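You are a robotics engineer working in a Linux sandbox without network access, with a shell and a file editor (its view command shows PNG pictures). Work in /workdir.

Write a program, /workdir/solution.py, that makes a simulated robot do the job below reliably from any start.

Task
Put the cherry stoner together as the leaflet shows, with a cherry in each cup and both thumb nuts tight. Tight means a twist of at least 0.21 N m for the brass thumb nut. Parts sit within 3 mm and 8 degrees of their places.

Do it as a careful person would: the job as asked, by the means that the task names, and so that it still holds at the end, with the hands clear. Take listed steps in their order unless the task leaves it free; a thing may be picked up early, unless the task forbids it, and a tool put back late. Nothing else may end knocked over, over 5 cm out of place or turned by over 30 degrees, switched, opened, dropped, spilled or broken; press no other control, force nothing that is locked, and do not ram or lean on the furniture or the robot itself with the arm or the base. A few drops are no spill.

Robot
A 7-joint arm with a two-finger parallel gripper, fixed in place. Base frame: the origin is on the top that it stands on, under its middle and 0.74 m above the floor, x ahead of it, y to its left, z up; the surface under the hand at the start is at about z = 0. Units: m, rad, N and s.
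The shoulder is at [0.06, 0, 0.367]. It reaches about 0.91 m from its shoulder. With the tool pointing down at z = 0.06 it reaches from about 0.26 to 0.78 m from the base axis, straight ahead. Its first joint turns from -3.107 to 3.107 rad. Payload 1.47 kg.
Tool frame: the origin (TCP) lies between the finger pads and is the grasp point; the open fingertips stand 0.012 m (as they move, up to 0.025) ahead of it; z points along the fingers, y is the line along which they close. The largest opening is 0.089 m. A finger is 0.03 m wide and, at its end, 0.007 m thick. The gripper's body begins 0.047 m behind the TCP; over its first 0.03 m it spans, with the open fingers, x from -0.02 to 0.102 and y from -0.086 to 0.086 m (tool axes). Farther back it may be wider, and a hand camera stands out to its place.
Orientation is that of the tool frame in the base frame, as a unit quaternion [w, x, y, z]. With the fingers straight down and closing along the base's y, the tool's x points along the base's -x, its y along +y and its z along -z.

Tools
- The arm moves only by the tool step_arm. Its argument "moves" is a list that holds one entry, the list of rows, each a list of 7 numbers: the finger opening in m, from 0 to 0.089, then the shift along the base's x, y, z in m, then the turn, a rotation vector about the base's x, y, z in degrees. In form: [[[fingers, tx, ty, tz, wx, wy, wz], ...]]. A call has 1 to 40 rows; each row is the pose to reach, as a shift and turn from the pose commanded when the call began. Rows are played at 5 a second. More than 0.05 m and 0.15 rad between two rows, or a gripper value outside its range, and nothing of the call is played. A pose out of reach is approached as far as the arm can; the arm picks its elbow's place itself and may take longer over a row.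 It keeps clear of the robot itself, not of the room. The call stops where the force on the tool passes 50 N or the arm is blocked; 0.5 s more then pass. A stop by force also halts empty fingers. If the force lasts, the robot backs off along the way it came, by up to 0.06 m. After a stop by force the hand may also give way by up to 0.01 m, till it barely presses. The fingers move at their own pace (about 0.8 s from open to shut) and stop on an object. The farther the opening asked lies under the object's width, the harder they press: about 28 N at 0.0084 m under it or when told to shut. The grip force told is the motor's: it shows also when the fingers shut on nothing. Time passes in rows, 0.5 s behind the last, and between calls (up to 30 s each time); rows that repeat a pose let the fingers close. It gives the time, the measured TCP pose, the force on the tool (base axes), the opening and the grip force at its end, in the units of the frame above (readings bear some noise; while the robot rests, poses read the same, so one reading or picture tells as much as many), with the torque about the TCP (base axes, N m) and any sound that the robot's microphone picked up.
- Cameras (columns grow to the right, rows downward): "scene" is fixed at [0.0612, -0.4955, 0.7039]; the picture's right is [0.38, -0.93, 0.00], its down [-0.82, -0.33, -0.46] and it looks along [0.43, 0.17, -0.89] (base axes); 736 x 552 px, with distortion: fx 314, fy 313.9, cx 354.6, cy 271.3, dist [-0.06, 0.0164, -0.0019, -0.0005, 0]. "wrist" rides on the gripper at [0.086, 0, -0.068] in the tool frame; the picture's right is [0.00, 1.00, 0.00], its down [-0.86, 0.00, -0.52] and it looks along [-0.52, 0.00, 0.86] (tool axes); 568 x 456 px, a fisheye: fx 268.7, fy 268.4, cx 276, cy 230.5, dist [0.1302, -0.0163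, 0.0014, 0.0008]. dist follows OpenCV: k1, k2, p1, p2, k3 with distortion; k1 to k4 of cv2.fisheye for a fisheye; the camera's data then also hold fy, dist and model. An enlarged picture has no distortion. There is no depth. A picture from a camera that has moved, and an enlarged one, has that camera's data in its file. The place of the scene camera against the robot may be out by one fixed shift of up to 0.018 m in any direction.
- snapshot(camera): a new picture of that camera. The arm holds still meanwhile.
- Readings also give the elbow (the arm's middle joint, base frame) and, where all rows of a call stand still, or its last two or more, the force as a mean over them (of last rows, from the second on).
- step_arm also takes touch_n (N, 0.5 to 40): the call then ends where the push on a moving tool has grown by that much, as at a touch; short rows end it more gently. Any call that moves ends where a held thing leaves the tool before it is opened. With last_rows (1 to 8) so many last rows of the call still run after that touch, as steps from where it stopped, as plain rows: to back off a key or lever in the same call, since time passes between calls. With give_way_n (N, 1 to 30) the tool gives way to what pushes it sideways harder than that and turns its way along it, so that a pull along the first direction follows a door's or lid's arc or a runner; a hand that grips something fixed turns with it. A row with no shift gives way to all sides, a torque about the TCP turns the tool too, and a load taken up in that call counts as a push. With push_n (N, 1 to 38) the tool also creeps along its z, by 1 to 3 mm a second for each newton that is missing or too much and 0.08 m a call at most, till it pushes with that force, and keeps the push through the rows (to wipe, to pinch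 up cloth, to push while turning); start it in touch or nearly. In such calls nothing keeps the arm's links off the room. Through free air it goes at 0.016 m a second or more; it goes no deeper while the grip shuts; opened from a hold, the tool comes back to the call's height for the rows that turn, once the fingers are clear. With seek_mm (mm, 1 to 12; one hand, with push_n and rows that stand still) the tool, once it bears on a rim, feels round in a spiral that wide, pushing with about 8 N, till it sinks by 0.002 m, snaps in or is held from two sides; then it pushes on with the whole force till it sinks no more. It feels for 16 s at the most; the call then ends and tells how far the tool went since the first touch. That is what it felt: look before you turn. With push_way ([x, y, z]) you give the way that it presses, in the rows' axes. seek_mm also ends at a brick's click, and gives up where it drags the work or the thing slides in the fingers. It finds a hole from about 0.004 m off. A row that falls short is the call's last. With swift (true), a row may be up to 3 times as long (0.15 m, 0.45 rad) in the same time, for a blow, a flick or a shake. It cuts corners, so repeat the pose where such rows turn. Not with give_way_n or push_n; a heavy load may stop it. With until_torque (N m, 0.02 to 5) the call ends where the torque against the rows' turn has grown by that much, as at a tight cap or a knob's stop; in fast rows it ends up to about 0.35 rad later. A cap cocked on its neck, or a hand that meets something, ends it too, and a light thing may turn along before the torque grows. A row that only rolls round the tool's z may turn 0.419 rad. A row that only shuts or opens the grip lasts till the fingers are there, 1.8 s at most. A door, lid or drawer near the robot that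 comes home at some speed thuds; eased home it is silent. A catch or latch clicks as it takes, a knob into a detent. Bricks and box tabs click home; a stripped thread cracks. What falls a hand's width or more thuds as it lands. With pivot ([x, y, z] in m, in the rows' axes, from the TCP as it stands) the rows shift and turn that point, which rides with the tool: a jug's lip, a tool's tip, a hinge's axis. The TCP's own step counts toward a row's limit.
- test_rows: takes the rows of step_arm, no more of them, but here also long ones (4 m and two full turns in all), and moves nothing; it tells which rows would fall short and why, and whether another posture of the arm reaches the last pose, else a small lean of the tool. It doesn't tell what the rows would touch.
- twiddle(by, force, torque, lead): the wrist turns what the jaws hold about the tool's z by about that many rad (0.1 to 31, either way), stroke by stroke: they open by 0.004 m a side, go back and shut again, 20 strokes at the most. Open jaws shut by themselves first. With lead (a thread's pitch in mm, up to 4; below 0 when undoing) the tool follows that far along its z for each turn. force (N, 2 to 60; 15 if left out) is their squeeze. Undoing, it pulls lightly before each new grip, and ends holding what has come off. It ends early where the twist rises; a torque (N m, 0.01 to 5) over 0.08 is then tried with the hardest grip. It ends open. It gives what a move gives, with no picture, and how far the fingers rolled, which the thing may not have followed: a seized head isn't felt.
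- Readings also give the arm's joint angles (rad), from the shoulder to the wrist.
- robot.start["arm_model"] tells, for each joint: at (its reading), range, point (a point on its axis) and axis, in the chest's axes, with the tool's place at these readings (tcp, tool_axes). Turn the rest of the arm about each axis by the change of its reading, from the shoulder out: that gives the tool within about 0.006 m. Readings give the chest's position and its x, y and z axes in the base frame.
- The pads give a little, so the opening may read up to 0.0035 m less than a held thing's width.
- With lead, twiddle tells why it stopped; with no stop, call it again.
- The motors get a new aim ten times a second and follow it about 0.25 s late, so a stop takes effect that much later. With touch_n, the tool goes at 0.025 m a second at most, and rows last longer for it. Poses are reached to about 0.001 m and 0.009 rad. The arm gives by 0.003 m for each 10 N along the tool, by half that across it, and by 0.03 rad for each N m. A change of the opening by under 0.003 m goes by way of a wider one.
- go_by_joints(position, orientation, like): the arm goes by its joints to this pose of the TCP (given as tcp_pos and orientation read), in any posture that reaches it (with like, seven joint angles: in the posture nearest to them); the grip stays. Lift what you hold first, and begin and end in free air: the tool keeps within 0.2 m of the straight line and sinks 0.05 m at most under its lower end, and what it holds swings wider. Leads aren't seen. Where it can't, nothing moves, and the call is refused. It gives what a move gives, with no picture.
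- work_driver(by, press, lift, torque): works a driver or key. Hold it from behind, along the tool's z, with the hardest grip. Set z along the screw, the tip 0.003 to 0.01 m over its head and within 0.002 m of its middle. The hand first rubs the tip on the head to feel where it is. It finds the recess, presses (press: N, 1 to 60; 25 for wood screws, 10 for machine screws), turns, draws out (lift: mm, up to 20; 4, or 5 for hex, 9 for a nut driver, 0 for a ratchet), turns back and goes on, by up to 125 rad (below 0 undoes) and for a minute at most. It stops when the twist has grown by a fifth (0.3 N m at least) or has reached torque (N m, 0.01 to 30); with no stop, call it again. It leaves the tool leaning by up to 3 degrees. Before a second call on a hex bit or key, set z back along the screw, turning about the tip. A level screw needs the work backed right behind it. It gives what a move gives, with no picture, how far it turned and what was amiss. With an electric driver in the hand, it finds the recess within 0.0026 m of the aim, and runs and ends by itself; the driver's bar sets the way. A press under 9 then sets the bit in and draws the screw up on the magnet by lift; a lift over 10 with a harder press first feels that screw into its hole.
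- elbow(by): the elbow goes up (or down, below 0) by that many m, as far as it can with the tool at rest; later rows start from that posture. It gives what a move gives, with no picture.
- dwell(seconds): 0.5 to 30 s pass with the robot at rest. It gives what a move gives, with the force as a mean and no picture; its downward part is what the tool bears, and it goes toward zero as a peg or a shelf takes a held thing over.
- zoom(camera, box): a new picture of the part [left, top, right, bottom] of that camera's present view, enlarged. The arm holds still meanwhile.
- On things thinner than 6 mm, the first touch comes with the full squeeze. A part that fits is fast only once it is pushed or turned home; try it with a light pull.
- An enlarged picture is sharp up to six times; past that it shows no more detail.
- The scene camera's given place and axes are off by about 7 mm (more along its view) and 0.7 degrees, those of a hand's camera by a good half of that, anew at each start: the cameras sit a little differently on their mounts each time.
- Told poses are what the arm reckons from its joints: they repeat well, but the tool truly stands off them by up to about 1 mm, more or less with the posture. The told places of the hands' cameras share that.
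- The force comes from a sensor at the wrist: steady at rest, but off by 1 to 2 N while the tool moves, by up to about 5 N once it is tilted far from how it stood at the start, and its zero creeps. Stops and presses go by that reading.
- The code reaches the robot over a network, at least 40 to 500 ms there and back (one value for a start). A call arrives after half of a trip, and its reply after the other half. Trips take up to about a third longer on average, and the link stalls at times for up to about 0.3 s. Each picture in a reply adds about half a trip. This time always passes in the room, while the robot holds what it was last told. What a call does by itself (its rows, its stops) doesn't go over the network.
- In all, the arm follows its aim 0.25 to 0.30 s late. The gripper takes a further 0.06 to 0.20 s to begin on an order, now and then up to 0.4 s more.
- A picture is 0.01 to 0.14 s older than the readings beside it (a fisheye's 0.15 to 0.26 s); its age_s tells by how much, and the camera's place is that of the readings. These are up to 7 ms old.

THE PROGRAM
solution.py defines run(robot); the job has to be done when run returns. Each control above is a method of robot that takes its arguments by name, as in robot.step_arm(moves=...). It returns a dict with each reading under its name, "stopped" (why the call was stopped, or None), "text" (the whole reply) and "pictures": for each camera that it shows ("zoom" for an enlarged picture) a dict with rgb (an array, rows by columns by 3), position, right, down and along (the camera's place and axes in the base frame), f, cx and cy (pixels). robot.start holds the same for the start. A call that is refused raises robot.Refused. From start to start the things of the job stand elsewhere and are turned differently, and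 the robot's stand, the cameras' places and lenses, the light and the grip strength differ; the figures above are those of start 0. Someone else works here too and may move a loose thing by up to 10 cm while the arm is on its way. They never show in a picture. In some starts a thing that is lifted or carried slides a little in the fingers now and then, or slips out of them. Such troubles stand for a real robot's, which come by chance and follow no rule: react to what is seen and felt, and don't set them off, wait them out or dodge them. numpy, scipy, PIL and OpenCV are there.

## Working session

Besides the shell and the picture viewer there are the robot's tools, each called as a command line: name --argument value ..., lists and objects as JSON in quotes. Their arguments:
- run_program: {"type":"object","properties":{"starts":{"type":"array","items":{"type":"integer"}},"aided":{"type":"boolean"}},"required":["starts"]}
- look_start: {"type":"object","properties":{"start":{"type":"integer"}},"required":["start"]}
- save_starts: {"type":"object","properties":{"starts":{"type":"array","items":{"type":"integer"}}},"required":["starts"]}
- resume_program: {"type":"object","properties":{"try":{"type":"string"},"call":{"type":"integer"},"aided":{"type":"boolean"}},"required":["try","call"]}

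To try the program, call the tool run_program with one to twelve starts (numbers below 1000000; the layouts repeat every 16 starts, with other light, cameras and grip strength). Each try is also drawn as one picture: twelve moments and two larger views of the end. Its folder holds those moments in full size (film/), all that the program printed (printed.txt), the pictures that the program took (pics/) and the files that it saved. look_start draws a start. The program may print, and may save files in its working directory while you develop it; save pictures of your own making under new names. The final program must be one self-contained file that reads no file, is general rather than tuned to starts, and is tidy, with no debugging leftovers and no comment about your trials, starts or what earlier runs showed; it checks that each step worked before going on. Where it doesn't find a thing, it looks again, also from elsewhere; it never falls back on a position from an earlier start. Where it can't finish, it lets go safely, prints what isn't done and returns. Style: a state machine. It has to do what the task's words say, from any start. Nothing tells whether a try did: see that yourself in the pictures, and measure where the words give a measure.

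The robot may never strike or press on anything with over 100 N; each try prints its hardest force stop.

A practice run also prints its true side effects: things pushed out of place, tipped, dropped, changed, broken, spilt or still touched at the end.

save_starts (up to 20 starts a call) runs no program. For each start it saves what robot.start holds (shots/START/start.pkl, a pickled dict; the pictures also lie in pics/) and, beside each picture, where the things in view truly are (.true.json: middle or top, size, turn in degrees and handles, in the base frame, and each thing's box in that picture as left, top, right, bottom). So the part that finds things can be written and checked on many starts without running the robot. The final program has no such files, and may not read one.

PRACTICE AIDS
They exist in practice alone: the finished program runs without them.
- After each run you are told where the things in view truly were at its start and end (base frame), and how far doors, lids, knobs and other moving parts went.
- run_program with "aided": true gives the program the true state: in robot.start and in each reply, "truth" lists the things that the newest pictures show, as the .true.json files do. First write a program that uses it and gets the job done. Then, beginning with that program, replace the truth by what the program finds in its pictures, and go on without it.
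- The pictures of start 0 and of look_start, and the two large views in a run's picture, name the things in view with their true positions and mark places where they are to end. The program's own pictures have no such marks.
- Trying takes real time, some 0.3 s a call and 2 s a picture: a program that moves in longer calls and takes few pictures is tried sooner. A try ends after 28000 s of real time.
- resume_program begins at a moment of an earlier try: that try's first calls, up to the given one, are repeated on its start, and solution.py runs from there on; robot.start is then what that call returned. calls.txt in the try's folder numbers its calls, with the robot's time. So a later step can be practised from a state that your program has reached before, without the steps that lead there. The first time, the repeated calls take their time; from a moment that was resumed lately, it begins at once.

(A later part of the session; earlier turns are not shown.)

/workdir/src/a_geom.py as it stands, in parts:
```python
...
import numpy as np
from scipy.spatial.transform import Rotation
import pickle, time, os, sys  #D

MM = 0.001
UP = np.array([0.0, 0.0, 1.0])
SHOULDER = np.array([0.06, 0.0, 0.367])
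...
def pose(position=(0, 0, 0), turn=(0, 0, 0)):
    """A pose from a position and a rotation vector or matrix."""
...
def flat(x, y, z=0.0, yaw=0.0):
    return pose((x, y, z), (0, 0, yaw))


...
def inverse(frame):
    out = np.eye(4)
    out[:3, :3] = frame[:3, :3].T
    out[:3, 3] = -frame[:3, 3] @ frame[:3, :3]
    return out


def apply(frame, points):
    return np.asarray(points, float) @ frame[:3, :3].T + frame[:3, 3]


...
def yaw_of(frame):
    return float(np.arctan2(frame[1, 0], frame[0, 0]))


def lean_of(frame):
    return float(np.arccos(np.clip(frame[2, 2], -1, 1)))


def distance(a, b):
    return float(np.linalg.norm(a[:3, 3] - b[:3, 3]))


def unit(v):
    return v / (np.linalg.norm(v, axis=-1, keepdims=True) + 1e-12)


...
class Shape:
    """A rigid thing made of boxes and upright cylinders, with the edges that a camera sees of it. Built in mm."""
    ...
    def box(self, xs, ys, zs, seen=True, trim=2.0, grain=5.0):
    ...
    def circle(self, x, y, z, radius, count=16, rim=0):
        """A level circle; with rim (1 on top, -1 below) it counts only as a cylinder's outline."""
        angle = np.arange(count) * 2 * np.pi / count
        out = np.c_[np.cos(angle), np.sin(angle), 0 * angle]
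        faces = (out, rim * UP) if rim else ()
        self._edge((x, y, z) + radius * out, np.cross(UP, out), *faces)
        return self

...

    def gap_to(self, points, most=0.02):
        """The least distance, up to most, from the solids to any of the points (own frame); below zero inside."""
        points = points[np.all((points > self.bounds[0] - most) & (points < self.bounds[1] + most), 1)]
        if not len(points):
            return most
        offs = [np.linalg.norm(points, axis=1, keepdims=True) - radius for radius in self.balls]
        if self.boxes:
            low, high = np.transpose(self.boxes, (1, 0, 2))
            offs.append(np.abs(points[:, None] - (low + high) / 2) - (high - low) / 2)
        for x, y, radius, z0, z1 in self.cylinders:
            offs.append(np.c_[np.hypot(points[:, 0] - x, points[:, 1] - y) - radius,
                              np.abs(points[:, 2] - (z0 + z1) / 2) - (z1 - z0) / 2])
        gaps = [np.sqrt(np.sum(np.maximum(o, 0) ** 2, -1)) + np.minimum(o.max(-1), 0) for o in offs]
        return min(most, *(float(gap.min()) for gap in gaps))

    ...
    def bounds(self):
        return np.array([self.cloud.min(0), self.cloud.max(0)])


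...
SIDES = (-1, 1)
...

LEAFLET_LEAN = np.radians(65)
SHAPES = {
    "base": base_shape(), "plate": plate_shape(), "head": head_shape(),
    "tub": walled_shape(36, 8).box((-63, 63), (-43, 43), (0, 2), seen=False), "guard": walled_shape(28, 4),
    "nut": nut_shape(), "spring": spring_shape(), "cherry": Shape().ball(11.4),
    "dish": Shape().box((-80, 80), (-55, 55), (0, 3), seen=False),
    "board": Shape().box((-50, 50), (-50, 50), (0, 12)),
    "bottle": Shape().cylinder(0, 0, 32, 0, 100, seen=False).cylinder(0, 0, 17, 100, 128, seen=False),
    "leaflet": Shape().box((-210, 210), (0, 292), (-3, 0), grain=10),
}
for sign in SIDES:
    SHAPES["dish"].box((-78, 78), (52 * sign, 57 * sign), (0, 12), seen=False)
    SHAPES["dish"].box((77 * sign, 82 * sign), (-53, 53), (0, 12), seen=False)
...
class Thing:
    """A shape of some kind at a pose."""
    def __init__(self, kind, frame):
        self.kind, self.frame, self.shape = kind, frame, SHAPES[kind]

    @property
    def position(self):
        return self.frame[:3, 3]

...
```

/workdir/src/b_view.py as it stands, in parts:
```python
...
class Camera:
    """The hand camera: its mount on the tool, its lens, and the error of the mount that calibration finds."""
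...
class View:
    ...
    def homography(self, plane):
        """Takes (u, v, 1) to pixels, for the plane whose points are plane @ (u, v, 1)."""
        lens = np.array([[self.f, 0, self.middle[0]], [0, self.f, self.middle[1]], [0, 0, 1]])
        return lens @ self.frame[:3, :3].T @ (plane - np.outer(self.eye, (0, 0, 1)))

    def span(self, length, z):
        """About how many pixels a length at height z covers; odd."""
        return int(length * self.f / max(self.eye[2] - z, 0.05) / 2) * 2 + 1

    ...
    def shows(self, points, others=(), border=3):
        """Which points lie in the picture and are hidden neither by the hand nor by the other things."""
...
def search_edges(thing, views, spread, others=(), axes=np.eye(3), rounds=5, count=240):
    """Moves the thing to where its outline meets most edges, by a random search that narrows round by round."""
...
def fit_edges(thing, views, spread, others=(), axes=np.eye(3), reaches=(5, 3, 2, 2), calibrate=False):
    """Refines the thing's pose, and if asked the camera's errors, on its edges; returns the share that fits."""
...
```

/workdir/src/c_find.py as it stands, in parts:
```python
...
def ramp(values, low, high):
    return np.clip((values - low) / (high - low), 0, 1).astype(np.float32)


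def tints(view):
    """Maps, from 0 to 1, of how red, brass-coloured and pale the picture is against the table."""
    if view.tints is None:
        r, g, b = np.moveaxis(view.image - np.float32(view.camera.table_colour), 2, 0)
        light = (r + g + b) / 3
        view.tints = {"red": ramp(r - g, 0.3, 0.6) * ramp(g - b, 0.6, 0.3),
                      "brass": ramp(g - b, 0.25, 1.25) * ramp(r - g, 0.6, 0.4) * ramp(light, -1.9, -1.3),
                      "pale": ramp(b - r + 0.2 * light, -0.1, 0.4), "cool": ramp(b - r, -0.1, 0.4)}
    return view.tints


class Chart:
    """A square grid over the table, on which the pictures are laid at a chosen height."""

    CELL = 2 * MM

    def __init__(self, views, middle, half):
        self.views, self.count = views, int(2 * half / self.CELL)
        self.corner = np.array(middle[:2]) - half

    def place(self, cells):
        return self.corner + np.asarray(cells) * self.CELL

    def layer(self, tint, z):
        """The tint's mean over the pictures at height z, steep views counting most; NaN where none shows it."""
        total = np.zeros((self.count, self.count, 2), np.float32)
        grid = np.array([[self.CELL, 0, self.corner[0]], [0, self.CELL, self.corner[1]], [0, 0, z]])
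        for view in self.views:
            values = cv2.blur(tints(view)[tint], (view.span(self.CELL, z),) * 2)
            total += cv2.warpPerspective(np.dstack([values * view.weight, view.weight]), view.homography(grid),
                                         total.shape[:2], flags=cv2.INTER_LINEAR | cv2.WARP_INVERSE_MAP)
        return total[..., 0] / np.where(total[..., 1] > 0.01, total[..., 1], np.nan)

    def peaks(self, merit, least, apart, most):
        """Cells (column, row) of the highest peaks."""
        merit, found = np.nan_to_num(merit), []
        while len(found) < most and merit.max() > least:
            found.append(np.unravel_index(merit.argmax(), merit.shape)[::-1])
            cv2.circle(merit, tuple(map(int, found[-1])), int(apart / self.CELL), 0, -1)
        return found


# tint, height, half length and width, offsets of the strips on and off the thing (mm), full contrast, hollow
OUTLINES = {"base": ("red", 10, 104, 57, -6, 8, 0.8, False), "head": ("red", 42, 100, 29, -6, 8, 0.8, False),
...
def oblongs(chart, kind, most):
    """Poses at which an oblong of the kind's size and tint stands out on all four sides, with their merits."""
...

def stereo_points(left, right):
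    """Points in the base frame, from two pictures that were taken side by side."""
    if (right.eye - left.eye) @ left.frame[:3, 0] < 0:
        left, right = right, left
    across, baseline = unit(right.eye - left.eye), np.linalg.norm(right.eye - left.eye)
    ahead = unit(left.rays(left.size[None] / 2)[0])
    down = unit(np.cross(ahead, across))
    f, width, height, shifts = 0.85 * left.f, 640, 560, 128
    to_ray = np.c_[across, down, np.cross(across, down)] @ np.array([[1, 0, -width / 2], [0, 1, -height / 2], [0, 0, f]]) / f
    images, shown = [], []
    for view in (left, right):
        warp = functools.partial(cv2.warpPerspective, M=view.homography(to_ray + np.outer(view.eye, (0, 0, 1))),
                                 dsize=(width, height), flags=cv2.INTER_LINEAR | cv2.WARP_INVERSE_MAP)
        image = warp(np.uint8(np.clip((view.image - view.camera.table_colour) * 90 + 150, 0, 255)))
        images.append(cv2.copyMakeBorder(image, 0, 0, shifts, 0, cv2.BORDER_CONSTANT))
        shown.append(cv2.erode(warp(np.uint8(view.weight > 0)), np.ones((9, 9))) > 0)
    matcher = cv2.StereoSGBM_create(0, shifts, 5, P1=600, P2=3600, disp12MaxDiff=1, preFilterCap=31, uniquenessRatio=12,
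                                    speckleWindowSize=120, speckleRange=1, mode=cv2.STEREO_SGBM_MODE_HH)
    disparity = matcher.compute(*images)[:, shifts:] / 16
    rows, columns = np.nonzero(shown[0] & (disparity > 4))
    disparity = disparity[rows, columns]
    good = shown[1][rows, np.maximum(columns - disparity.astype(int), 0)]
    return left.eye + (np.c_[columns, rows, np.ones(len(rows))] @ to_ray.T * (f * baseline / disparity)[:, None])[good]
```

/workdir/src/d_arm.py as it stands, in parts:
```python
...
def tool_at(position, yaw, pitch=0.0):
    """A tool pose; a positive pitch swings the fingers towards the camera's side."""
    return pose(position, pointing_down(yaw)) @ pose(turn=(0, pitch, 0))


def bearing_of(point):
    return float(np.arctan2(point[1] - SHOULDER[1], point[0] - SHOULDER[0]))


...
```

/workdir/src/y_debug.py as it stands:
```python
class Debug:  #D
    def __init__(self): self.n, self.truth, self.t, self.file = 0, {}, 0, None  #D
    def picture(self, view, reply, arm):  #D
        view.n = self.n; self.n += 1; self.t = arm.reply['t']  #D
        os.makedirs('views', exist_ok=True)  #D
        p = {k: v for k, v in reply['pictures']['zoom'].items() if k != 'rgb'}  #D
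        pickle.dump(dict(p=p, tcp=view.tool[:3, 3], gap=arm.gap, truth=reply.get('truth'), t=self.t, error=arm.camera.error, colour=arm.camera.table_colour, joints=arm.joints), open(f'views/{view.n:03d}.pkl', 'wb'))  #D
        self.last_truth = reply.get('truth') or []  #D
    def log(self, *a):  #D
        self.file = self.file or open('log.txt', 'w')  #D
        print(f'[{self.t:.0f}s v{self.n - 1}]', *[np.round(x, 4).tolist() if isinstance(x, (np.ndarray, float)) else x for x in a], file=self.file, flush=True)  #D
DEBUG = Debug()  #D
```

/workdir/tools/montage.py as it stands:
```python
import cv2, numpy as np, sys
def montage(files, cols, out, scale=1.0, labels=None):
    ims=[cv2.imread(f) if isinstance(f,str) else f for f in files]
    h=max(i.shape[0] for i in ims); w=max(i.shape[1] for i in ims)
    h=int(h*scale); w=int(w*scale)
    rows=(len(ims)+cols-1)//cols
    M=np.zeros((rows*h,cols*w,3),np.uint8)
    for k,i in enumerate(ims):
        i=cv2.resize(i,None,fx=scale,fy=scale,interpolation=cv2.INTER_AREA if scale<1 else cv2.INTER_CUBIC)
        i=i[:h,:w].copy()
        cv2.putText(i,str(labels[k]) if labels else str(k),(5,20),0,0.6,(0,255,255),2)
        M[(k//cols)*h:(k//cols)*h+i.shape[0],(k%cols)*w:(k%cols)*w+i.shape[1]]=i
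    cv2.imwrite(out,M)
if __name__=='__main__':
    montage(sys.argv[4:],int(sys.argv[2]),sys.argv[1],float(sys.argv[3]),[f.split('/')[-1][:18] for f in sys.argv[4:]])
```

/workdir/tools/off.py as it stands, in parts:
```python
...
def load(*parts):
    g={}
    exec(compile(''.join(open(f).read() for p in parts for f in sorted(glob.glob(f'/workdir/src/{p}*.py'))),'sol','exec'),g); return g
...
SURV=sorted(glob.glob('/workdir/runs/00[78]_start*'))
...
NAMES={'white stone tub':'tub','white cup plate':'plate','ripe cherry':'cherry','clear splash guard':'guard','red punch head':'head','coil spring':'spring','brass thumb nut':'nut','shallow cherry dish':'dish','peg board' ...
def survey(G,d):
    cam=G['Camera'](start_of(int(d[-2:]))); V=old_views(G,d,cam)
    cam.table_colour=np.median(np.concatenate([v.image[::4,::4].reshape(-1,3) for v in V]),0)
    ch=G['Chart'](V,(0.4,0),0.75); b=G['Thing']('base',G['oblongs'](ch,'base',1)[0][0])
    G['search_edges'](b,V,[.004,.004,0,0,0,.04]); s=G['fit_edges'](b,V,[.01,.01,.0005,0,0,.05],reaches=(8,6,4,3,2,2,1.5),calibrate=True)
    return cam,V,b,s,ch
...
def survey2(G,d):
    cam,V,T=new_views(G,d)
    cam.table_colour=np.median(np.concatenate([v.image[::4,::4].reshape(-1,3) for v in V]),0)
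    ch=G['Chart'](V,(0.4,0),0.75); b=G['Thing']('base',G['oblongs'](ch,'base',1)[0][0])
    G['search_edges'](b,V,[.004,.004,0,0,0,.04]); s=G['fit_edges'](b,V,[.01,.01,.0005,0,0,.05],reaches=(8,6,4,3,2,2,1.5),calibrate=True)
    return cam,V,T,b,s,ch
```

View /workdir/viz/a.png

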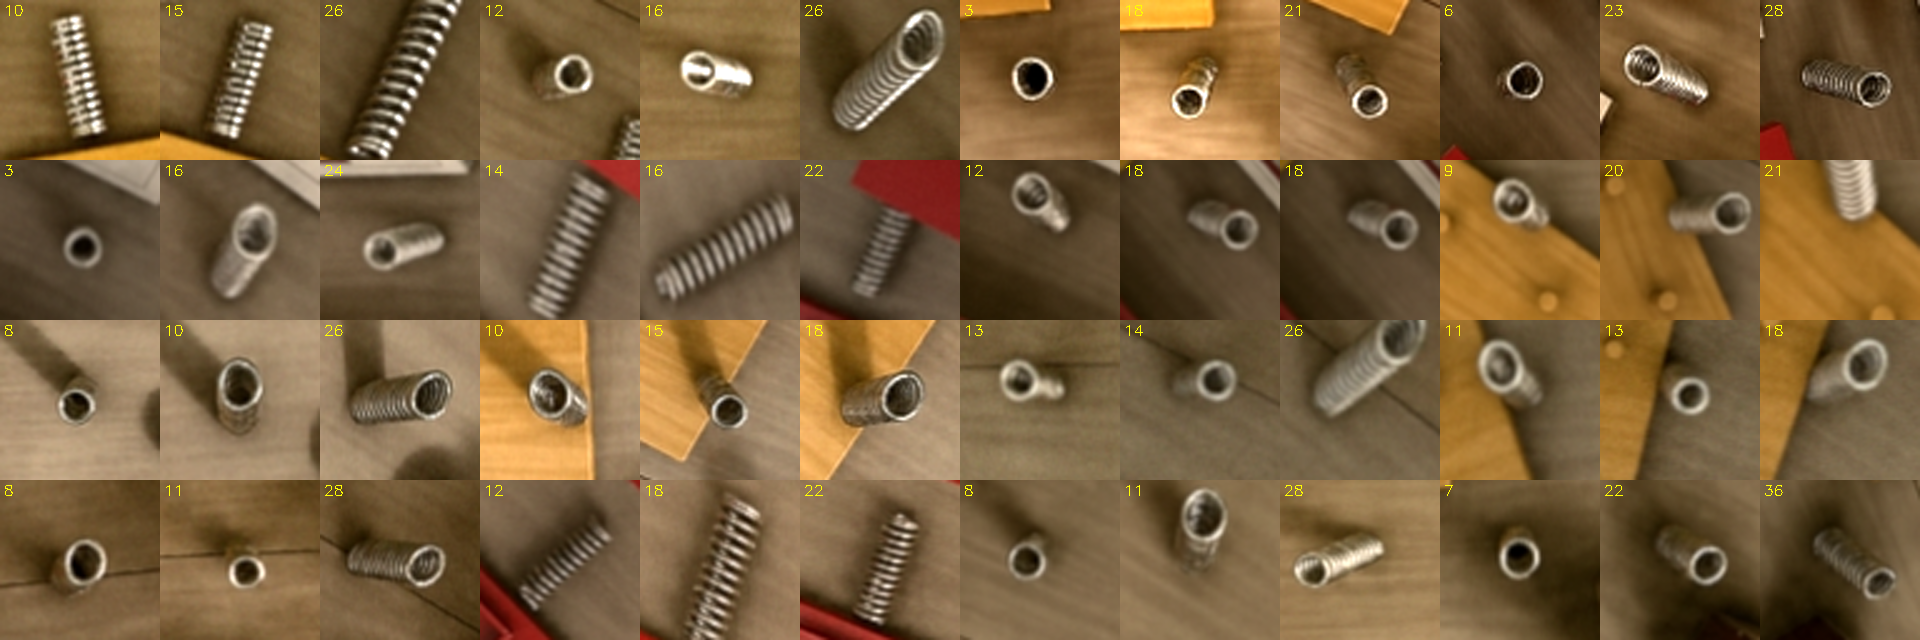

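```bash
cd /workdir; python - <<'E'
import re
s=open('src/c_find.py').read()
old=s[s.index('def tints(view):'):s.index('# tint, height, half length')]
new='''def tints(view):
    """Maps of how red, brass-coloured, pale and ribbed the picture is against the table, and of its brightness."""
    if view.tints is None:
        r, g, b = np.moveaxis(view.image - np.float32(view.camera.table_colour), 2, 0)
        light = (r + g + b) / 3
        blob = cv2.getStructuringElement(cv2.MORPH_ELLIPSE, (max(5, view.span(5.5 * MM, 0.01)),) * 2)
        crests = cv2.morphologyEx(cv2.morphologyEx(b, cv2.MORPH_CLOSE, blob), cv2.MORPH_OPEN, blob)
        troughs = cv2.morphologyEx(cv2.morphologyEx(b, cv2.MORPH_OPEN, blob), cv2.MORPH_CLOSE, blob)
        view.tints = {"red": ramp(r - g, 0.3, 0.6) * ramp(g - b, 0.6, 0.3),
                      "brass": ramp(g - b, 0.25, 1.25) * ramp(r - g, 0.6, 0.4) * ramp(light, -1.9, -1.3),
                      "pale": ramp(b - r + 0.2 * light, -0.1, 0.4), "cool": ramp(b - r, -0.1, 0.4),
                      "ribbed": ramp(crests - troughs, 0.04, 0.3), "bright": b.copy()}
    return view.tints


class Chart:
    """A square grid over the table, on which the pictures are laid at a chosen height."""

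    def __init__(self, views, middle, half, cell=2 * MM):
        self.views, self.cell, self.count = views, cell, int(2 * half / cell)
        self.middle, self.half, self.corner = middle, half, np.array(middle[:2]) - half

    def layer(self, tint, z):
        """The tint's mean over the pictures at height z, steep views counting most; NaN where none shows it."""
        total = np.zeros((self.count, self.count, 2), np.float32)
        grid = np.array([[self.cell, 0, self.corner[0]], [0, self.cell, self.corner[1]], [0, 0, z]])
        for view in self.views:
            values = cv2.blur(tints(view)[tint], (view.span(self.cell, z),) * 2)
            total += cv2.warpPerspective(np.dstack([values * view.weight, view.weight]), view.homography(grid),
                                         total.shape[:2], flags=cv2.INTER_LINEAR | cv2.WARP_INVERSE_MAP)
        return total[..., 0] / np.where(total[..., 1] > 0.01, total[..., 1], np.nan)

    def peaks(self, merit, z, yaws=None, most=14):
        """The highest peaks of a map of merits, as (merit, pose)."""
        merit, found = np.nan_to_num(merit), []
        while len(found) < most and merit.max() > 0.2:
            row, column = map(int, np.unravel_index(merit.argmax(), merit.shape))
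            x, y = self.corner + np.array([column, row]) * self.cell
            found.append((float(merit[row, column]), flat(x, y, z, 0 if yaws is None else yaws[row, column])))
            cv2.circle(merit, (column, row), int(0.02 / self.cell), 0, -1)
        return found


'''
s=s.replace(old,new)
old=s[s.index('# tint, height, half length'):s.index('def stereo_points')]
new='''def oblongs(chart, tint, z, length, width, on, off, full, hollow=False):
    """Oblongs (half sizes in mm) whose strip at offset on outdoes the one at offset off in tint on all four sides."""
    layer, size, cells = chart.layer(tint, z * MM), (chart.count, chart.count), MM / chart.cell
    layer = np.dstack([np.nan_to_num(layer), np.float32(np.isfinite(layer))])
    best, best_yaw = np.zeros(size, np.float32), np.zeros(size)
    for degrees in range(0, 180, 5):
        spin = cv2.getRotationMatrix2D((chart.count / 2, chart.count / 2), degrees, 1)
        turned, sides = cv2.warpAffine(layer, spin, size), []
        for axis, half, run in ((0, width, length), (1, length, width)):
            strip = cv2.blur(turned, (int(1.7 * run * cells) | 1, 3)[::1 - 2 * axis])
            strip = strip[..., 0] / np.where(strip[..., 1] > 0.3, strip[..., 1], np.nan)
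            for side in SIDES:
                near, far, within = (np.roll(strip, side * round((half + k) * cells), axis) for k in (on, off, -off))
                sides.append(np.nan_to_num(np.clip((near - (np.maximum(far, within) if hollow else far)) / full, -1, 1)))
        merit = cv2.warpAffine(0.7 * np.mean(sides, 0) + 0.3 * np.min(sides, 0), spin, size,
                               flags=cv2.INTER_LINEAR | cv2.WARP_INVERSE_MAP)
        best_yaw[merit > best] = np.radians(degrees)
        best = np.maximum(best, merit)
    return chart.peaks(cv2.GaussianBlur(best, (0, 0), 1), 0, best_yaw)


def rounds(chart, tint, z, on, offs, full):
    """A map of how far a ring of radius on (mm) outdoes the rings of radii offs in tint, all the way round."""
    layer, sides = cv2.GaussianBlur(chart.layer(tint, z * MM), (3, 3), 0.6), []
    for angle in np.arange(12) * np.pi / 6:
        way = np.array([np.cos(angle), np.sin(angle)]) * MM / chart.cell
        near, *far = (cv2.warpAffine(layer, np.c_[np.eye(2), radius * way], layer.shape) for radius in (on, *offs))
        sides.append(np.nan_to_num(np.clip((near - np.mean(far, 0)) / full, -1, 1)))
    return cv2.GaussianBlur(0.7 * np.mean(sides, 0) + 0.3 * np.min(sides, 0), (3, 3), 0.7)


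# tint, height, half length and width, offsets of the strips on and off the thing (mm), full contrast, hollow
OUTLINES = {"base": ("red", 10, 104, 57, -6, 8, 0.8), "head": ("red", 42, 100, 29, -6, 8, 0.8),
            "plate": ("pale", 6, 100, 49, -6, 8, 0.4), "tub": ("pale", 20, 64, 44, -4, 16, 0.35),
            "dish": ("pale", 9, 82, 57, -7, 8, 0.5), "guard": ("cool", 14, 63, 43, 0, 14, 0.25, True),
            "board": ("brass", 12, 50, 50, -6, 8, 0.2)}
LYING = pose((0, 0, 7.5 * MM), (0, np.pi / 2, 0))


def candidates(chart, kind):
    """Rough poses at which a thing of the kind may lie, as (merit, pose), the likeliest first."""
    if kind in OUTLINES:
        return oblongs(chart, *OUTLINES[kind])
    if kind == "cherry":
        return chart.peaks(rounds(chart, "red", 14, 6, [17], 0.8), 0.014)
    if kind == "nut":
        return chart.peaks(rounds(chart, "brass", 16, 9.5, [20], 0.6), 0.008)
    found = [(merit, frame @ LYING) for merit, frame in oblongs(chart, "ribbed", 11, 25, 7.5, -5, 6, 0.6)]
    fine = Chart(chart.views, chart.middle, chart.half, MM)
    for floor in (0, 11):
        found += fine.peaks(rounds(fine, "bright", floor + 49, 6.5, [3, 10], 0.35), (floor + 24.7) * MM)
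    return sorted(found, key=lambda entry: -entry[0])


'''
s=s.replace(old,new); open('src/c_find.py','w').write(s)
o=open('tools/off.py').read().replace("G['oblongs'](ch,'base',1)[0][0]","G['candidates'](ch,'base')[0][1]"); open('tools/off.py','w').write(o)
E
cat > /tmp/s2.py <<'E'
import sys,time; sys.path.insert(0,'/workdir/tools')
from off import *
G=load('a','b','c')
def allT(n):
    seen={}
    for f in glob.glob(f'shots/{n%16}/pics/*.true.json'):
        j=json.load(open(f)); L=j if isinstance(j,list) else j.get('things',j)
        for t in L: seen[t['name'],tuple(t['centre'])]=t
    return list(seen.values())
for d in [f'runs/019_start{n}' for n in range(32,40)]+SURV[8:]:
    if '019' in d: cam,V,T,b,s,ch=survey2(G,d)
    else: cam,V,b,s,ch=survey(G,d)
    T=allT(int(d[-2:])); ch=G['Chart'](V,(0.4,-.1),0.6); out=d[-2:]; t0=time.time()
    for k in ('spring','nut','cherry'):
        C=G['candidates'](ch,k); P=np.array([t['centre'] for t in T if NAMES.get(t['name'])==k]); out+=f' | {k}:'; 
        for m,f in C[:{'spring':6,'nut':4,'cherry':8}[k]]:
            e=np.linalg.norm(P[:,:2]-f[:2,3],axis=1).min(); out+=f" {m*100:.0f}"+(f"*" if e<.008 else f"({f[0,3]*100:.0f},{f[1,3]*100:.0f})")+('L' if abs(f[2,2])<.5 else '')
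    print(out,f'{time.time()-t0:.0f}s')
E
python /tmp/s2.py
```

```text
32 | spring: 94* 83*L 81(66,-38) 71(49,-37) 67(59,-49) 65(55,-49) | nut: 98* 69* 61(-19,-19) 58(-19,-27) | cherry: 95* 95* 93* 92* 91* 89* 54(56,-49) 51(41,-50) 3s
33 | spring: 94* 89(22,-54) 88(21,-54) 69(69,12) 60(69,12) 59(67,-2) | nut: 100* 80* 63(1,-36) 62(-4,-30) | cherry: 95* 95* 94* 92* 88* 87* 56(58,-14) 47(54,-18) 3s
34 | spring: 98* 94(41,-70) 94* 75(48,-70) 72(55,-44) 71(65,-32) | nut: 100* 97* 61(-19,-21) 56(-19,-14) | cherry: 97* 97* 97* 96* 88* 87* 52(37,-45) 50(32,-45) 4s
35 | spring: 99* 86* 77(46,-38) 74(63,-36) 74(46,-38) 66(54,-47) | nut: 99* 95* 60(-19,-19) 40(-19,-27) | cherry: 96* 94* 93* 91* 88* 85* 51(36,-49) 48(62,-64) 3s
36 | spring: 100* 99* 83(46,-37) 82(63,-39) 73* 67(62,-39) | nut: 100* 98* 56(-19,-19) 48(-19,-27) | cherry: 98* 97* 97* 97* 96* 95* 60(62,-69) 53(52,-50) 4s
37 | spring: 98* 98* 81* 73(46,-38) 73(63,-38) 66(46,-38) | nut: 100* 99* 66(-19,-19) 63(-19,-27) | cherry: 98* 96* 93* 90* 90* 84* 52(52,-50) 50(37,-51) 3s
38 | spring: 99* 92* 79(87,-22) 70(86,-21) 66(75,6) 65(72,21) | nut: 99* 99* 60(5,-32) 51(0,-27) | cherry: 99* 97* 95* 95* 93* 87* 57(62,-6) 56(59,-10) 3s
39 | spring: 99* 97* 81* 74(62,-29) 66(36,-22) 66(55,-45) | nut: 94* 90* 56(-19,-14) 46(-19,-22) | cherry: 93* 93* 93* 88* 88* 86* 56(37,-46) 49(31,-46) 3s
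24 | spring: 84* 84(58,-41) 83(62,-40) 82(61,-40) 81(70,-37) 78(58,-37) | nut: 96* 96* 63(-14,-19) 52(-19,-23) | cherry: 99* 95* 94* 92* 91* 81* 54(57,-50) 51(36,-51) 2s
25 | spring: 98* 98* 82(55,-33) 81(55,-34) 79(72,-34) 79(67,-35) | nut: 98* 97* 46(-19,-55) 41(1,-33) | cherry: 93* 92* 92* 87* 84* 82* 60(43,-46) 57(43,-67) 2s
26 | spring: 98* 97* 89(58,-37) 87(68,-34) 87(55,-33) 86(62,-37) | nut: 85* 66* 51(-19,-17) 42(-19,-23) | cherry: 97* 97* 95* 94* 93* 89* 64(32,-68) 54(42,-46) 2s
27 | spring: 98* 98* 83(71,26) 80(65,24) 80(58,15) 79* | nut: 99* 89* 51(5,-26) 46(-9,-30) | cherry: 100* 99* 99* 99* 98* 97* 56(63,2) 52(58,-2) 2s
28 | spring: 98* 98* 86(57,-34) 83(63,-32) 82(62,-31) 78(57,-34) | nut: 95* 88* 66(-19,-21) 49(-19,-14) | cherry: 99* 97* 96* 94* 93* 89* 54(22,-68) 52(31,-46) 2s
29 | spring: 96* 75(-3,-21) 73(71,-37) 71(-5,-56) 67(-3,-21) 66(-5,-56) | nut: 100* 79* 58(-9,-20) 40(-15,-67) | cherry: 95* 94* 92* 89* 87* 86* 60(41,-48) 55(46,-49) 2s
30 | spring: 99* 93* 74(46,-40) 72(62,-38) 70(46,-40) 69* | nut: 100* 95* 64(-19,-19) 62(-19,-27) | cherry: 93* 92* 92* 86* 83* 81* 50(52,-50) 50(37,-51) 2s
31 | spring: 97* 95* 72(67,-31) 72(50,-34) 71(-10,-50) 69(59,-34) | nut: 98* 91* 34(-15,-13) 33(-19,-17) | cherry: 87* 86* 83* 76* 73* 68(32,-68) 62* 60(42,-46) 3s
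```

```bash
cd /workdir; python - <<'E'
s=open('src/c_find.py').read()
a=s.index("        blob = cv2.getStr"); b=s.index("        view.tints = {")
s=s[:a]+s[b:]
s=s.replace('''"ribbed": ramp(crests - troughs, 0.04, 0.3), "bright": b.copy()}''','''"bright": b.copy()}''').replace("red, brass-coloured, pale and ribbed the","red, brass-coloured and pale the")
a=s.index("    def layer(self, tint, z):"); b=s.index("    def peaks(")
s=s[:a]+'''    def laid(self, view, tint, z):
        """One picture's tint at height z, and its weight."""
        grid = np.array([[self.cell, 0, self.corner[0]], [0, self.cell, self.corner[1]], [0, 0, z]])
        values = cv2.blur(tints(view)[tint], (view.span(self.cell, z),) * 2)
        return cv2.split(cv2.warpPerspective(np.dstack([values, view.weight]), view.homography(grid), (self.count,) * 2,
                                             flags=cv2.INTER_LINEAR | cv2.WARP_INVERSE_MAP))

    def layer(self, tint, z):
        """The tint's mean over the pictures at height z, steep views counting most; NaN where none shows it."""
        total = weights = np.float32(0)
        for values, weight in (self.laid(view, tint, z) for view in self.views):
            total, weights = total + values * weight, weights + weight
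        return total / np.where(weights > 0.01, weights, np.nan)

'''+s[b:]
a=s.index("# tint, height, half length")
s=s[:a]+'''def ribs(chart, pitch=4.2 * MM):
    """Bars as long as a spring that are striped across like its coils."""
    yaws, cells = np.arange(12) * np.pi / 12, MM / chart.cell
    x, y = np.meshgrid(*[np.arange(-8, 9) * chart.cell] * 2)
    window = np.exp(-(x * x + y * y) / (2 * (3.2 * MM) ** 2))
    waves = [window / window.sum() * np.exp(2j * np.pi * (x * np.cos(yaw) + y * np.sin(yaw)) / pitch) for yaw in yaws]
    size = (chart.count // 2,) * 2
    total, weights = np.zeros((len(yaws), *size), np.float32), 0.01
    for values, weight in (chart.laid(view, "bright", 0.012) for view in chart.views):
        weight = cv2.resize(weight, size)
        left, top, width, height = cv2.boundingRect(np.uint8(weight > 0.05))
        if min(width, height) > 8:
            values, part = values[2 * top:2 * (top + height), 2 * left:2 * (left + width)], np.s_[top:top + height, left:left + width]
            power = np.array([cv2.magnitude(*(cv2.filter2D(values, -1, k) for k in (wave.real, wave.imag)))[::2, ::2]
                              for wave in waves])
            total[:, part[0], part[1]] += weight[part] * ramp(power - np.roll(power, 6, 0), 0, RIBFULL)
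            weights = weights + weight
    merits = []
    for yaw, layer in zip(yaws, total / weights):
        way = np.array([np.cos(yaw), np.sin(yaw)]) * cells / 2
        along, beside = ([cv2.warpAffine(layer, np.c_[np.eye(2), k * way + j * way[::-1] * (-1, 1)], size)
                          for k in (-20, -10, 0, 10, 20) for j in offs] for offs in ((0,), (-17, 17)))
        beyond = sum(cv2.warpAffine(layer, np.c_[np.eye(2), k * way], size) for k in (-34, 34))
        merits.append(0.7 * np.mean(along, 0) + 0.3 * np.min(along, 0) - np.mean(beside, 0) - 0.25 * beyond)
    return Chart([], chart.middle, chart.half, 2 * chart.cell).peaks(np.max(merits, 0), 0, yaws[np.argmax(merits, 0)])


RIBFULL = 0.02
'''+s[a:]
s=s.replace('''    found = [(merit, frame @ LYING) for merit, frame in oblongs(chart, "ribbed", 11, 25, 7.5, -5, 6, 0.6)]
    fine = Chart(chart.views, chart.middle, chart.half, MM)
''','''    fine = Chart(chart.views, chart.middle, chart.half, MM)
    found = [(merit, frame @ LYING) for merit, frame in ribs(fine)]
''')
open('src/c_find.py','w').write(s)
E
cat > /tmp/s3.py <<'E'
exec(open('/tmp/s2.py').read().split('for d in')[0])
for d in [f'runs/019_start{n}' for n in (32,33,35,37,38)]+[SURV[i] for i in (0,1,3,13)]:
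    if '019' in d: cam,V,T,b,s,ch=survey2(G,d)
    else: cam,V,b,s,ch=survey(G,d)
    T=allT(int(d[-2:])); ch=G['Chart'](V,(0.4,-.1),0.6,.001); t0=time.time(); P=np.array([t['centre'] for t in T if NAMES.get(t['name'])=='spring'])
    for full in (0.01,0.02):
        G['RIBFULL']=full; out=d[-2:]
        for m,f in G['ribs'](ch)[:5]:
            e=np.linalg.norm(P[:,:2]-f[:2,3],axis=1).min(); out+=f" {m*100:.0f}"+(f"*{e*1e3:.0f}" if e<.012 else f"({f[0,3]*100:.0f},{f[1,3]*100:.0f})")
        print(out,f'{time.time()-t0:.0f}s')
E
python /tmp/s3.py
```

```text
32 75(62,-40) 75(59,-40) 72(13,-16) 70(54,-36) 70(59,-36) 9s
32 75*6 57(59,-40) 55(56,-36) 52(59,-36) 51(13,-16) 18s
33 75(93,-24) 74*1 59(26,2) 59(42,-28) 58(90,-25) 9s
33 73*1 69(93,-25) 49(92,-23) 44(90,-26) 43(42,-28) 17s
35 75(55,-36) 68*6 67(54,-39) 65(50,-40) 63(59,-39) 8s
35 77*3 57(55,-36) 49(55,-40) 46(59,-39) 44(9,-52) 16s
37 76(56,-40) 74(56,-36) 73(52,-40) 72(52,-36) 71(55,-38) 8s
37 53(56,-40) 53(52,-40) 49(56,-36) 48(1,-44) 48(52,-36) 15s
38 66(90,-21) 60(50,-22) 57(36,-28) 55(89,-24) 54(63,14) 8s
38 57(90,-21) 51(89,-24) 46(50,-22) 44(36,-28) 36(25,-63) 16s
16 75(59,-36) 71*8 69(55,-39) 69(54,-35) 67(63,-36) 5s
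16 80*4 53(56,-36) 50(59,-36) 47(48,-22) 45(59,-40) 9s
17 71*1 69(94,-21) 62(90,-23) 62(98,-16) 62(64,7) 4s
17 69*1 67(93,-21) 52(98,-15) 48(90,-23) 45(86,-29) 8s
19 74*5 71(55,-36) 62(-19,-53) 62(55,-40) 61(-19,-50) 4s
19 81*3 51(41,-20) 49(-20,-55) 45(9,-51) 44(-19,-53) 8s
29 64*5 63(-16,-67) 61(-11,-65) 57(26,-16) 55(26,-51) 3s
29 51*9 43(-15,-67) 42(-11,-65) 39(-16,-64) 38(26,-51) 7s
```

```bash
cd /workdir
python - <<'E'
s=open('src/c_find.py').read()
s=s.replace("ramp(power - np.roll(power, 6, 0), 0, RIBFULL)","ramp(power - np.roll(power, 6, 0), 0, 0.02)").replace("RIBFULL = 0.02\n","")
open('src/c_find.py','w').write(s)
s=open('src/a_geom.py').read()
s=s.replace('''LEAFLET_LEAN = np.radians(65)
''','')
a=s.index('    "bottle": Shape()'); b=s.index('}\nfor sign in SIDES')
s=s[:a]+'''    "stand": Shape().box((-60, 141), (-136, 210), (64, 100), seen=False, grain=8),
'''+s[b:]
s=s.replace("from scipy.spatial.transform import Rotation\n","from scipy import ndimage\nfrom scipy.spatial import cKDTree\nfrom scipy.spatial.transform import Rotation\n")
s=s.replace('''        self.kind, self.frame, self.shape = kind, frame, SHAPES[kind]
''','''        self.kind, self.frame, self.shape = kind, frame, SHAPES[kind]
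        self.setbacks = self.times_set_aside = 0
''')
s+='''
    def gap_to(self, points, most=0.02):
        return self.shape.gap_to(apply(inverse(self.frame), points), most)
'''
open('src/a_geom.py','w').write(s)
E
cat > src/e_scene.py <<'E'


# ---------------------------------------------------------------- what is where

PARTS = {"plate": 1, "head": 1, "cherry": 6, "tub": 1, "guard": 1, "nut": 2, "spring": 2}
LEAST_SHARE = {"base": 0.4, "plate": 0.5, "head": 0.5, "tub": 0.42, "guard": 0.45, "cherry": 0.45, "nut": 0.4,
               "spring": 0.35, "board": 0.5, "dish": 0.0}
VOXEL = 8 * MM


def aimed(target, yaw, slant, reach):
    """A tool pose whose camera looks at the target from reach away, slanting towards yaw."""
    tool = tool_at((0, 0, 0), yaw, slant + 0.2)
    eye = target - reach * np.array([np.sin(slant) * np.cos(yaw), np.sin(slant) * np.sin(yaw), -np.cos(slant)])
    return pose(eye - apply(tool, Camera.PLACE)) @ tool


def overlooking(target, reach, sideways, turn=0.0):
    """A comfortable tool pose for a look at the target from above."""
    radius = np.hypot(*(target - SHOULDER)[:2])
    slant = np.arcsin(np.clip((radius - np.clip(radius + 0.03, 0.33, 1.0 - reach)) / reach, -0.7, 0.7))
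    shift = sideways * np.cross(unit((target - SHOULDER) * (1, 1, 0)), UP)
    return pose(shift) @ aimed(target, bearing_of(target) + turn, slant, reach)


def is_lying(thing):
    return thing.kind == "spring" and abs(thing.frame[2, 2]) < 0.7


def settle(thing, views, others, slack):
    """Fits a thing that lies about slack from where it is thought to be; returns the share of edges that fit."""
    if thing.kind == "dish":
        return 1.0
    size = np.linalg.norm(np.ptp(thing.shape.bounds, axis=0)) / 2
    lean = 0 if thing.kind == "cherry" else 0.2 if thing.kind == "nut" else 0.25 * slack / size
    spin = slack / size if thing.kind in OUTLINES or is_lying(thing) else 0
    spread = np.array([slack, slack, 0.4 * slack if thing.kind in OUTLINES else slack, lean, lean, spin])
    search_edges(thing, views, spread, others, rounds=6)
    return fit_edges(thing, views, spread, others)


class Scene:
    """The things on the table, as far as the camera has seen them."""

    def __init__(self, arm):
        self.arm, self.base = arm, None
        self.fixed, self.loose, self.placed = [Thing("stand", np.eye(4))], [], []
        self.surface, self.clutter = np.zeros((0, 3)), np.zeros((0, 3))

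    def others(self, thing, within=0.3):
        return [other for other in self.fixed + self.loose + self.placed
                if other is not thing and distance(other.frame, thing.frame) < within]

    def missing(self, kind):
        return PARTS.get(kind, 1) - sum(thing.kind == kind for thing in self.fixed + self.loose + self.placed)

    def floor_at(self, points):
        """The height of what the camera saw lowest near each point; infinite where it saw nothing."""
        nearby = cKDTree(self.surface[:, :2]).query_ball_point(np.asarray(points)[:, :2], 0.025)
        return np.array([np.percentile(self.surface[near, 2], 20) if len(near) > 6 else np.inf for near in nearby])

    def map_surface(self, pairs):
        """Keeps the small cubes in which the stereo pairs found a surface."""
        cubes = [np.round(self.surface / VOXEL).astype(int)]
        for pair in pairs:
            points = stereo_points(*pair)
            points = points[(np.abs(points[:, 2] - 0.15) < 0.17) & (np.linalg.norm(points[:, :2], axis=1) < 1.1)]
            keys, counts = np.unique(np.round(points / VOXEL + 200).astype(int) @ (400 ** 2, 400, 1), return_counts=True)
            cubes.append(np.transpose(np.unravel_index(keys[counts >= 12], (400,) * 3)) - 200)
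        self.surface = np.unique(np.vstack(cubes), axis=0) * VOXEL
        self.clutter = self.surface[self.surface[:, 2] > 0.02]

    def tidy_clutter(self):
        """Drops from the clutter what the known things explain, and stray specks."""
        points = self.clutter[np.hypot(*(self.clutter - SHOULDER)[:, :2].T) > 0.13]
        known = np.vstack([thing.cloud for thing in self.fixed + self.loose + self.placed])
        points = points[cKDTree(known * (1, 1, 0.6)).query(points * (1, 1, 0.6))[0] > 0.018]
        if len(points):
            cells = np.round((points - points.min(0)) / VOXEL).astype(int)
            grid = np.zeros(cells.max(0) + 1, bool)
            grid[tuple(cells.T)] = True
            labels = ndimage.label(grid, np.ones((3, 3, 3)))[0][tuple(cells.T)]
            points = points[np.bincount(labels)[labels] >= 25]
        self.clutter = points

    def fits_in(self, thing):
        """Whether a thing could be there: on the table and not inside another."""
        cloud = thing.cloud
        return (abs(cloud[:, 2].min() - 0.07) < 0.076 and self.floor_at([thing.position])[0] < cloud[:, 2].max() + 0.02
                and all(other.gap_to(cloud) > -2.4 * MM and distance(other.frame, thing.frame) > 8 * MM
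                        for other in self.others(thing)))

    def identify(self, chart, kinds):
        """Looks on the chart for the missing things of these kinds."""
        for kind in kinds:
            found = []
            for merit, frame in candidates(chart, kind) if self.missing(kind) else ():
                thing = Thing(kind, frame)
                if merit < 0.3 or len(found) >= self.missing(kind) + 2:
                    break
                if self.floor_at([thing.position])[0] < 0.09:
                    views = sorted(chart.views, key=lambda view: unit(thing.position - view.eye)[2])
                    views = [view for view in views if view.shows(thing.position[None])[0]][:6]
                    share = settle(thing, views, self.others(thing), 3 * MM) if views else 0
                    DEBUG.log('  cand', kind, merit, share, thing.position, lean_of(thing.frame), self.fits_in(thing))  #D
                    if share >= LEAST_SHARE[kind] and self.fits_in(thing):
                        found.append((merit + share, thing))
            for _, thing in sorted(found, key=lambda entry: -entry[0]):
                if self.missing(kind) and self.fits_in(thing):
                    (self.loose if kind in PARTS else self.fixed).append(thing)
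                    DEBUG.log('found', kind, thing.position, DEBUG.error(thing))  #D
E
cat >> src/y_debug.py <<'E'
NAMES = {'white stone tub': 'tub', 'white cup plate': 'plate', 'ripe cherry': 'cherry', 'clear splash guard': 'guard', 'red punch head': 'head', 'coil spring': 'spring', 'brass thumb nut': 'nut', 'shallow cherry dish': 'dish', 'peg board': 'board'}  #D
def _error(thing):  #D
    c = apply(thing.frame, thing.shape.bounds.mean(0) * (0, 0, 1)) + (thing.kind == 'head') * thing.frame[:3, 2] * 0.001  #D
    T = [t for t in getattr(DEBUG, 'last_truth', []) if NAMES.get(t['name']) == thing.kind]  #D
    if not T: return ''  #D
    t = min(T, key=lambda t: np.linalg.norm(t['centre'] - c))  #D
    return f"ERR{np.round((c - t['centre']) * 1e3, 1).tolist()} lean {np.degrees(lean_of(thing.frame)):.1f}/{t.get('tilt')}" + (f" yaw {(np.degrees(yaw_of(thing.frame)) - t['yaw'] + 90) % 180 - 90:.1f}" if thing.kind in OUTLINES else '')  #D
DEBUG.error = _error  #D
E
cat > /tmp/s4.py <<'E'
exec(open('/tmp/s2.py').read().split('for d in')[0].replace("load('a','b','c')","load('a','b','c','d','e','y')"))
ims=[]
for n in eval(sys.argv[1]):
    cam,V,T,b,s,ch=survey2(G,f'runs/019_start{n}'); t0=time.time()
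    G['DEBUG'].last_truth=T; L=[]; G['DEBUG'].log=lambda *a: L.append(' '.join(str(np.round(x,3).tolist() if isinstance(x,(float,np.ndarray)) else x) for x in a))
    S=G['Scene'](None); S.base=b; S.fixed.append(b); S.map_surface(zip(V[::2],V[1::2]))
    S.identify(G['Chart'](V,(0.4,-.1),0.6),['dish','board',*G['PARTS']]); S.tidy_clutter()
    print(n,f'{time.time()-t0:.0f}s',{k:S.missing(k) for k in ['dish','board',*G['PARTS']] if S.missing(k)},len(S.clutter))
    print('\n'.join(l for l in L if len(sys.argv)>2 or l.startswith('found') and (lambda e: not e or max(map(abs,eval(e[0][3:].split(']')[0]+']')))>3.5)([l[l.index('ERR'):]] if 'ERR' in l else [])))
    im=np.zeros((480,480,3),np.uint8); px=lambda p:(int((p[0]+.2)*400),int((.5-p[1])*400))
    for p in S.surface[np.abs(S.surface[:,2])<.012]: cv2.circle(im,px(p),1,(60,60,60),-1)
    for t in S.fixed+S.loose:
        for p in t.cloud[::3]: cv2.circle(im,px(p),0,(0,200,0),-1)
    for p in S.clutter[np.argsort(S.clutter[:,2])]: cv2.circle(im,px(p),1,(255-int(p[2]*700),80,int(min(255,p[2]*1200))),-1)
    ims.append(im)
montage(ims,4,'viz/a.png')
E
python /tmp/s4.py "range(32,40)"
```

```text
32 20s {} 3050
found board [0.083, -0.387, -0.001] ERR[-0.0, 1.1, -8.3] lean 0.7/0 yaw 0.1
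33 22s {} 3143
found board [0.338, -0.228, 0.001] ERR[-0.4, 0.5, -6.4] lean 0.6/0 yaw 0.0
34 24s {} 3776
found board [0.163, -0.39, -0.001] ERR[-0.3, -0.1, -7.8] lean 0.7/0 yaw 89.5
found spring [0.056, -0.409, 0.02] ERR[-0.5, -0.2, -4.5] lean 0.3/0
found spring [0.548, -0.449, 0.033] ERR[426.2, -75.3, -3.5] lean 5.7/0
35 24s {} 3462
found board [0.128, -0.4, -0.0] ERR[-0.4, 0.2, -7.3] lean 0.8/0 yaw 0.1
found spring [0.375, -0.311, 0.008] ERR[-3.8, 0.8, 1.0] lean 91.4/90
36 21s {} 3012
found board [0.128, -0.4, -0.001] ERR[-0.1, 0.2, -8.5] lean 1.6/0 yaw -0.1
37 22s {} 2732
found board [0.111, -0.457, 0.0] ERR[-0.9, 1.0, -6.8] lean 0.8/0 yaw -0.3
38 19s {} 3203
found board [0.404, -0.168, -0.001] ERR[0.1, -0.3, -7.6] lean 0.7/0 yaw 0.1
found cherry [0.62, -0.067, 0.017] ERR[305.9, -69.4, 3.4] lean 0.0/8
39 20s {'guard': 1} 3639
found board [0.128, -0.349, -0.0] ERR[0.1, 0.6, -7.1] lean 0.7/0 yaw 0.1
found tub [0.743, -0.414, -0.004] ERR[191.8, -420.9, -4.1] lean 1.4/0 yaw 71.5
```

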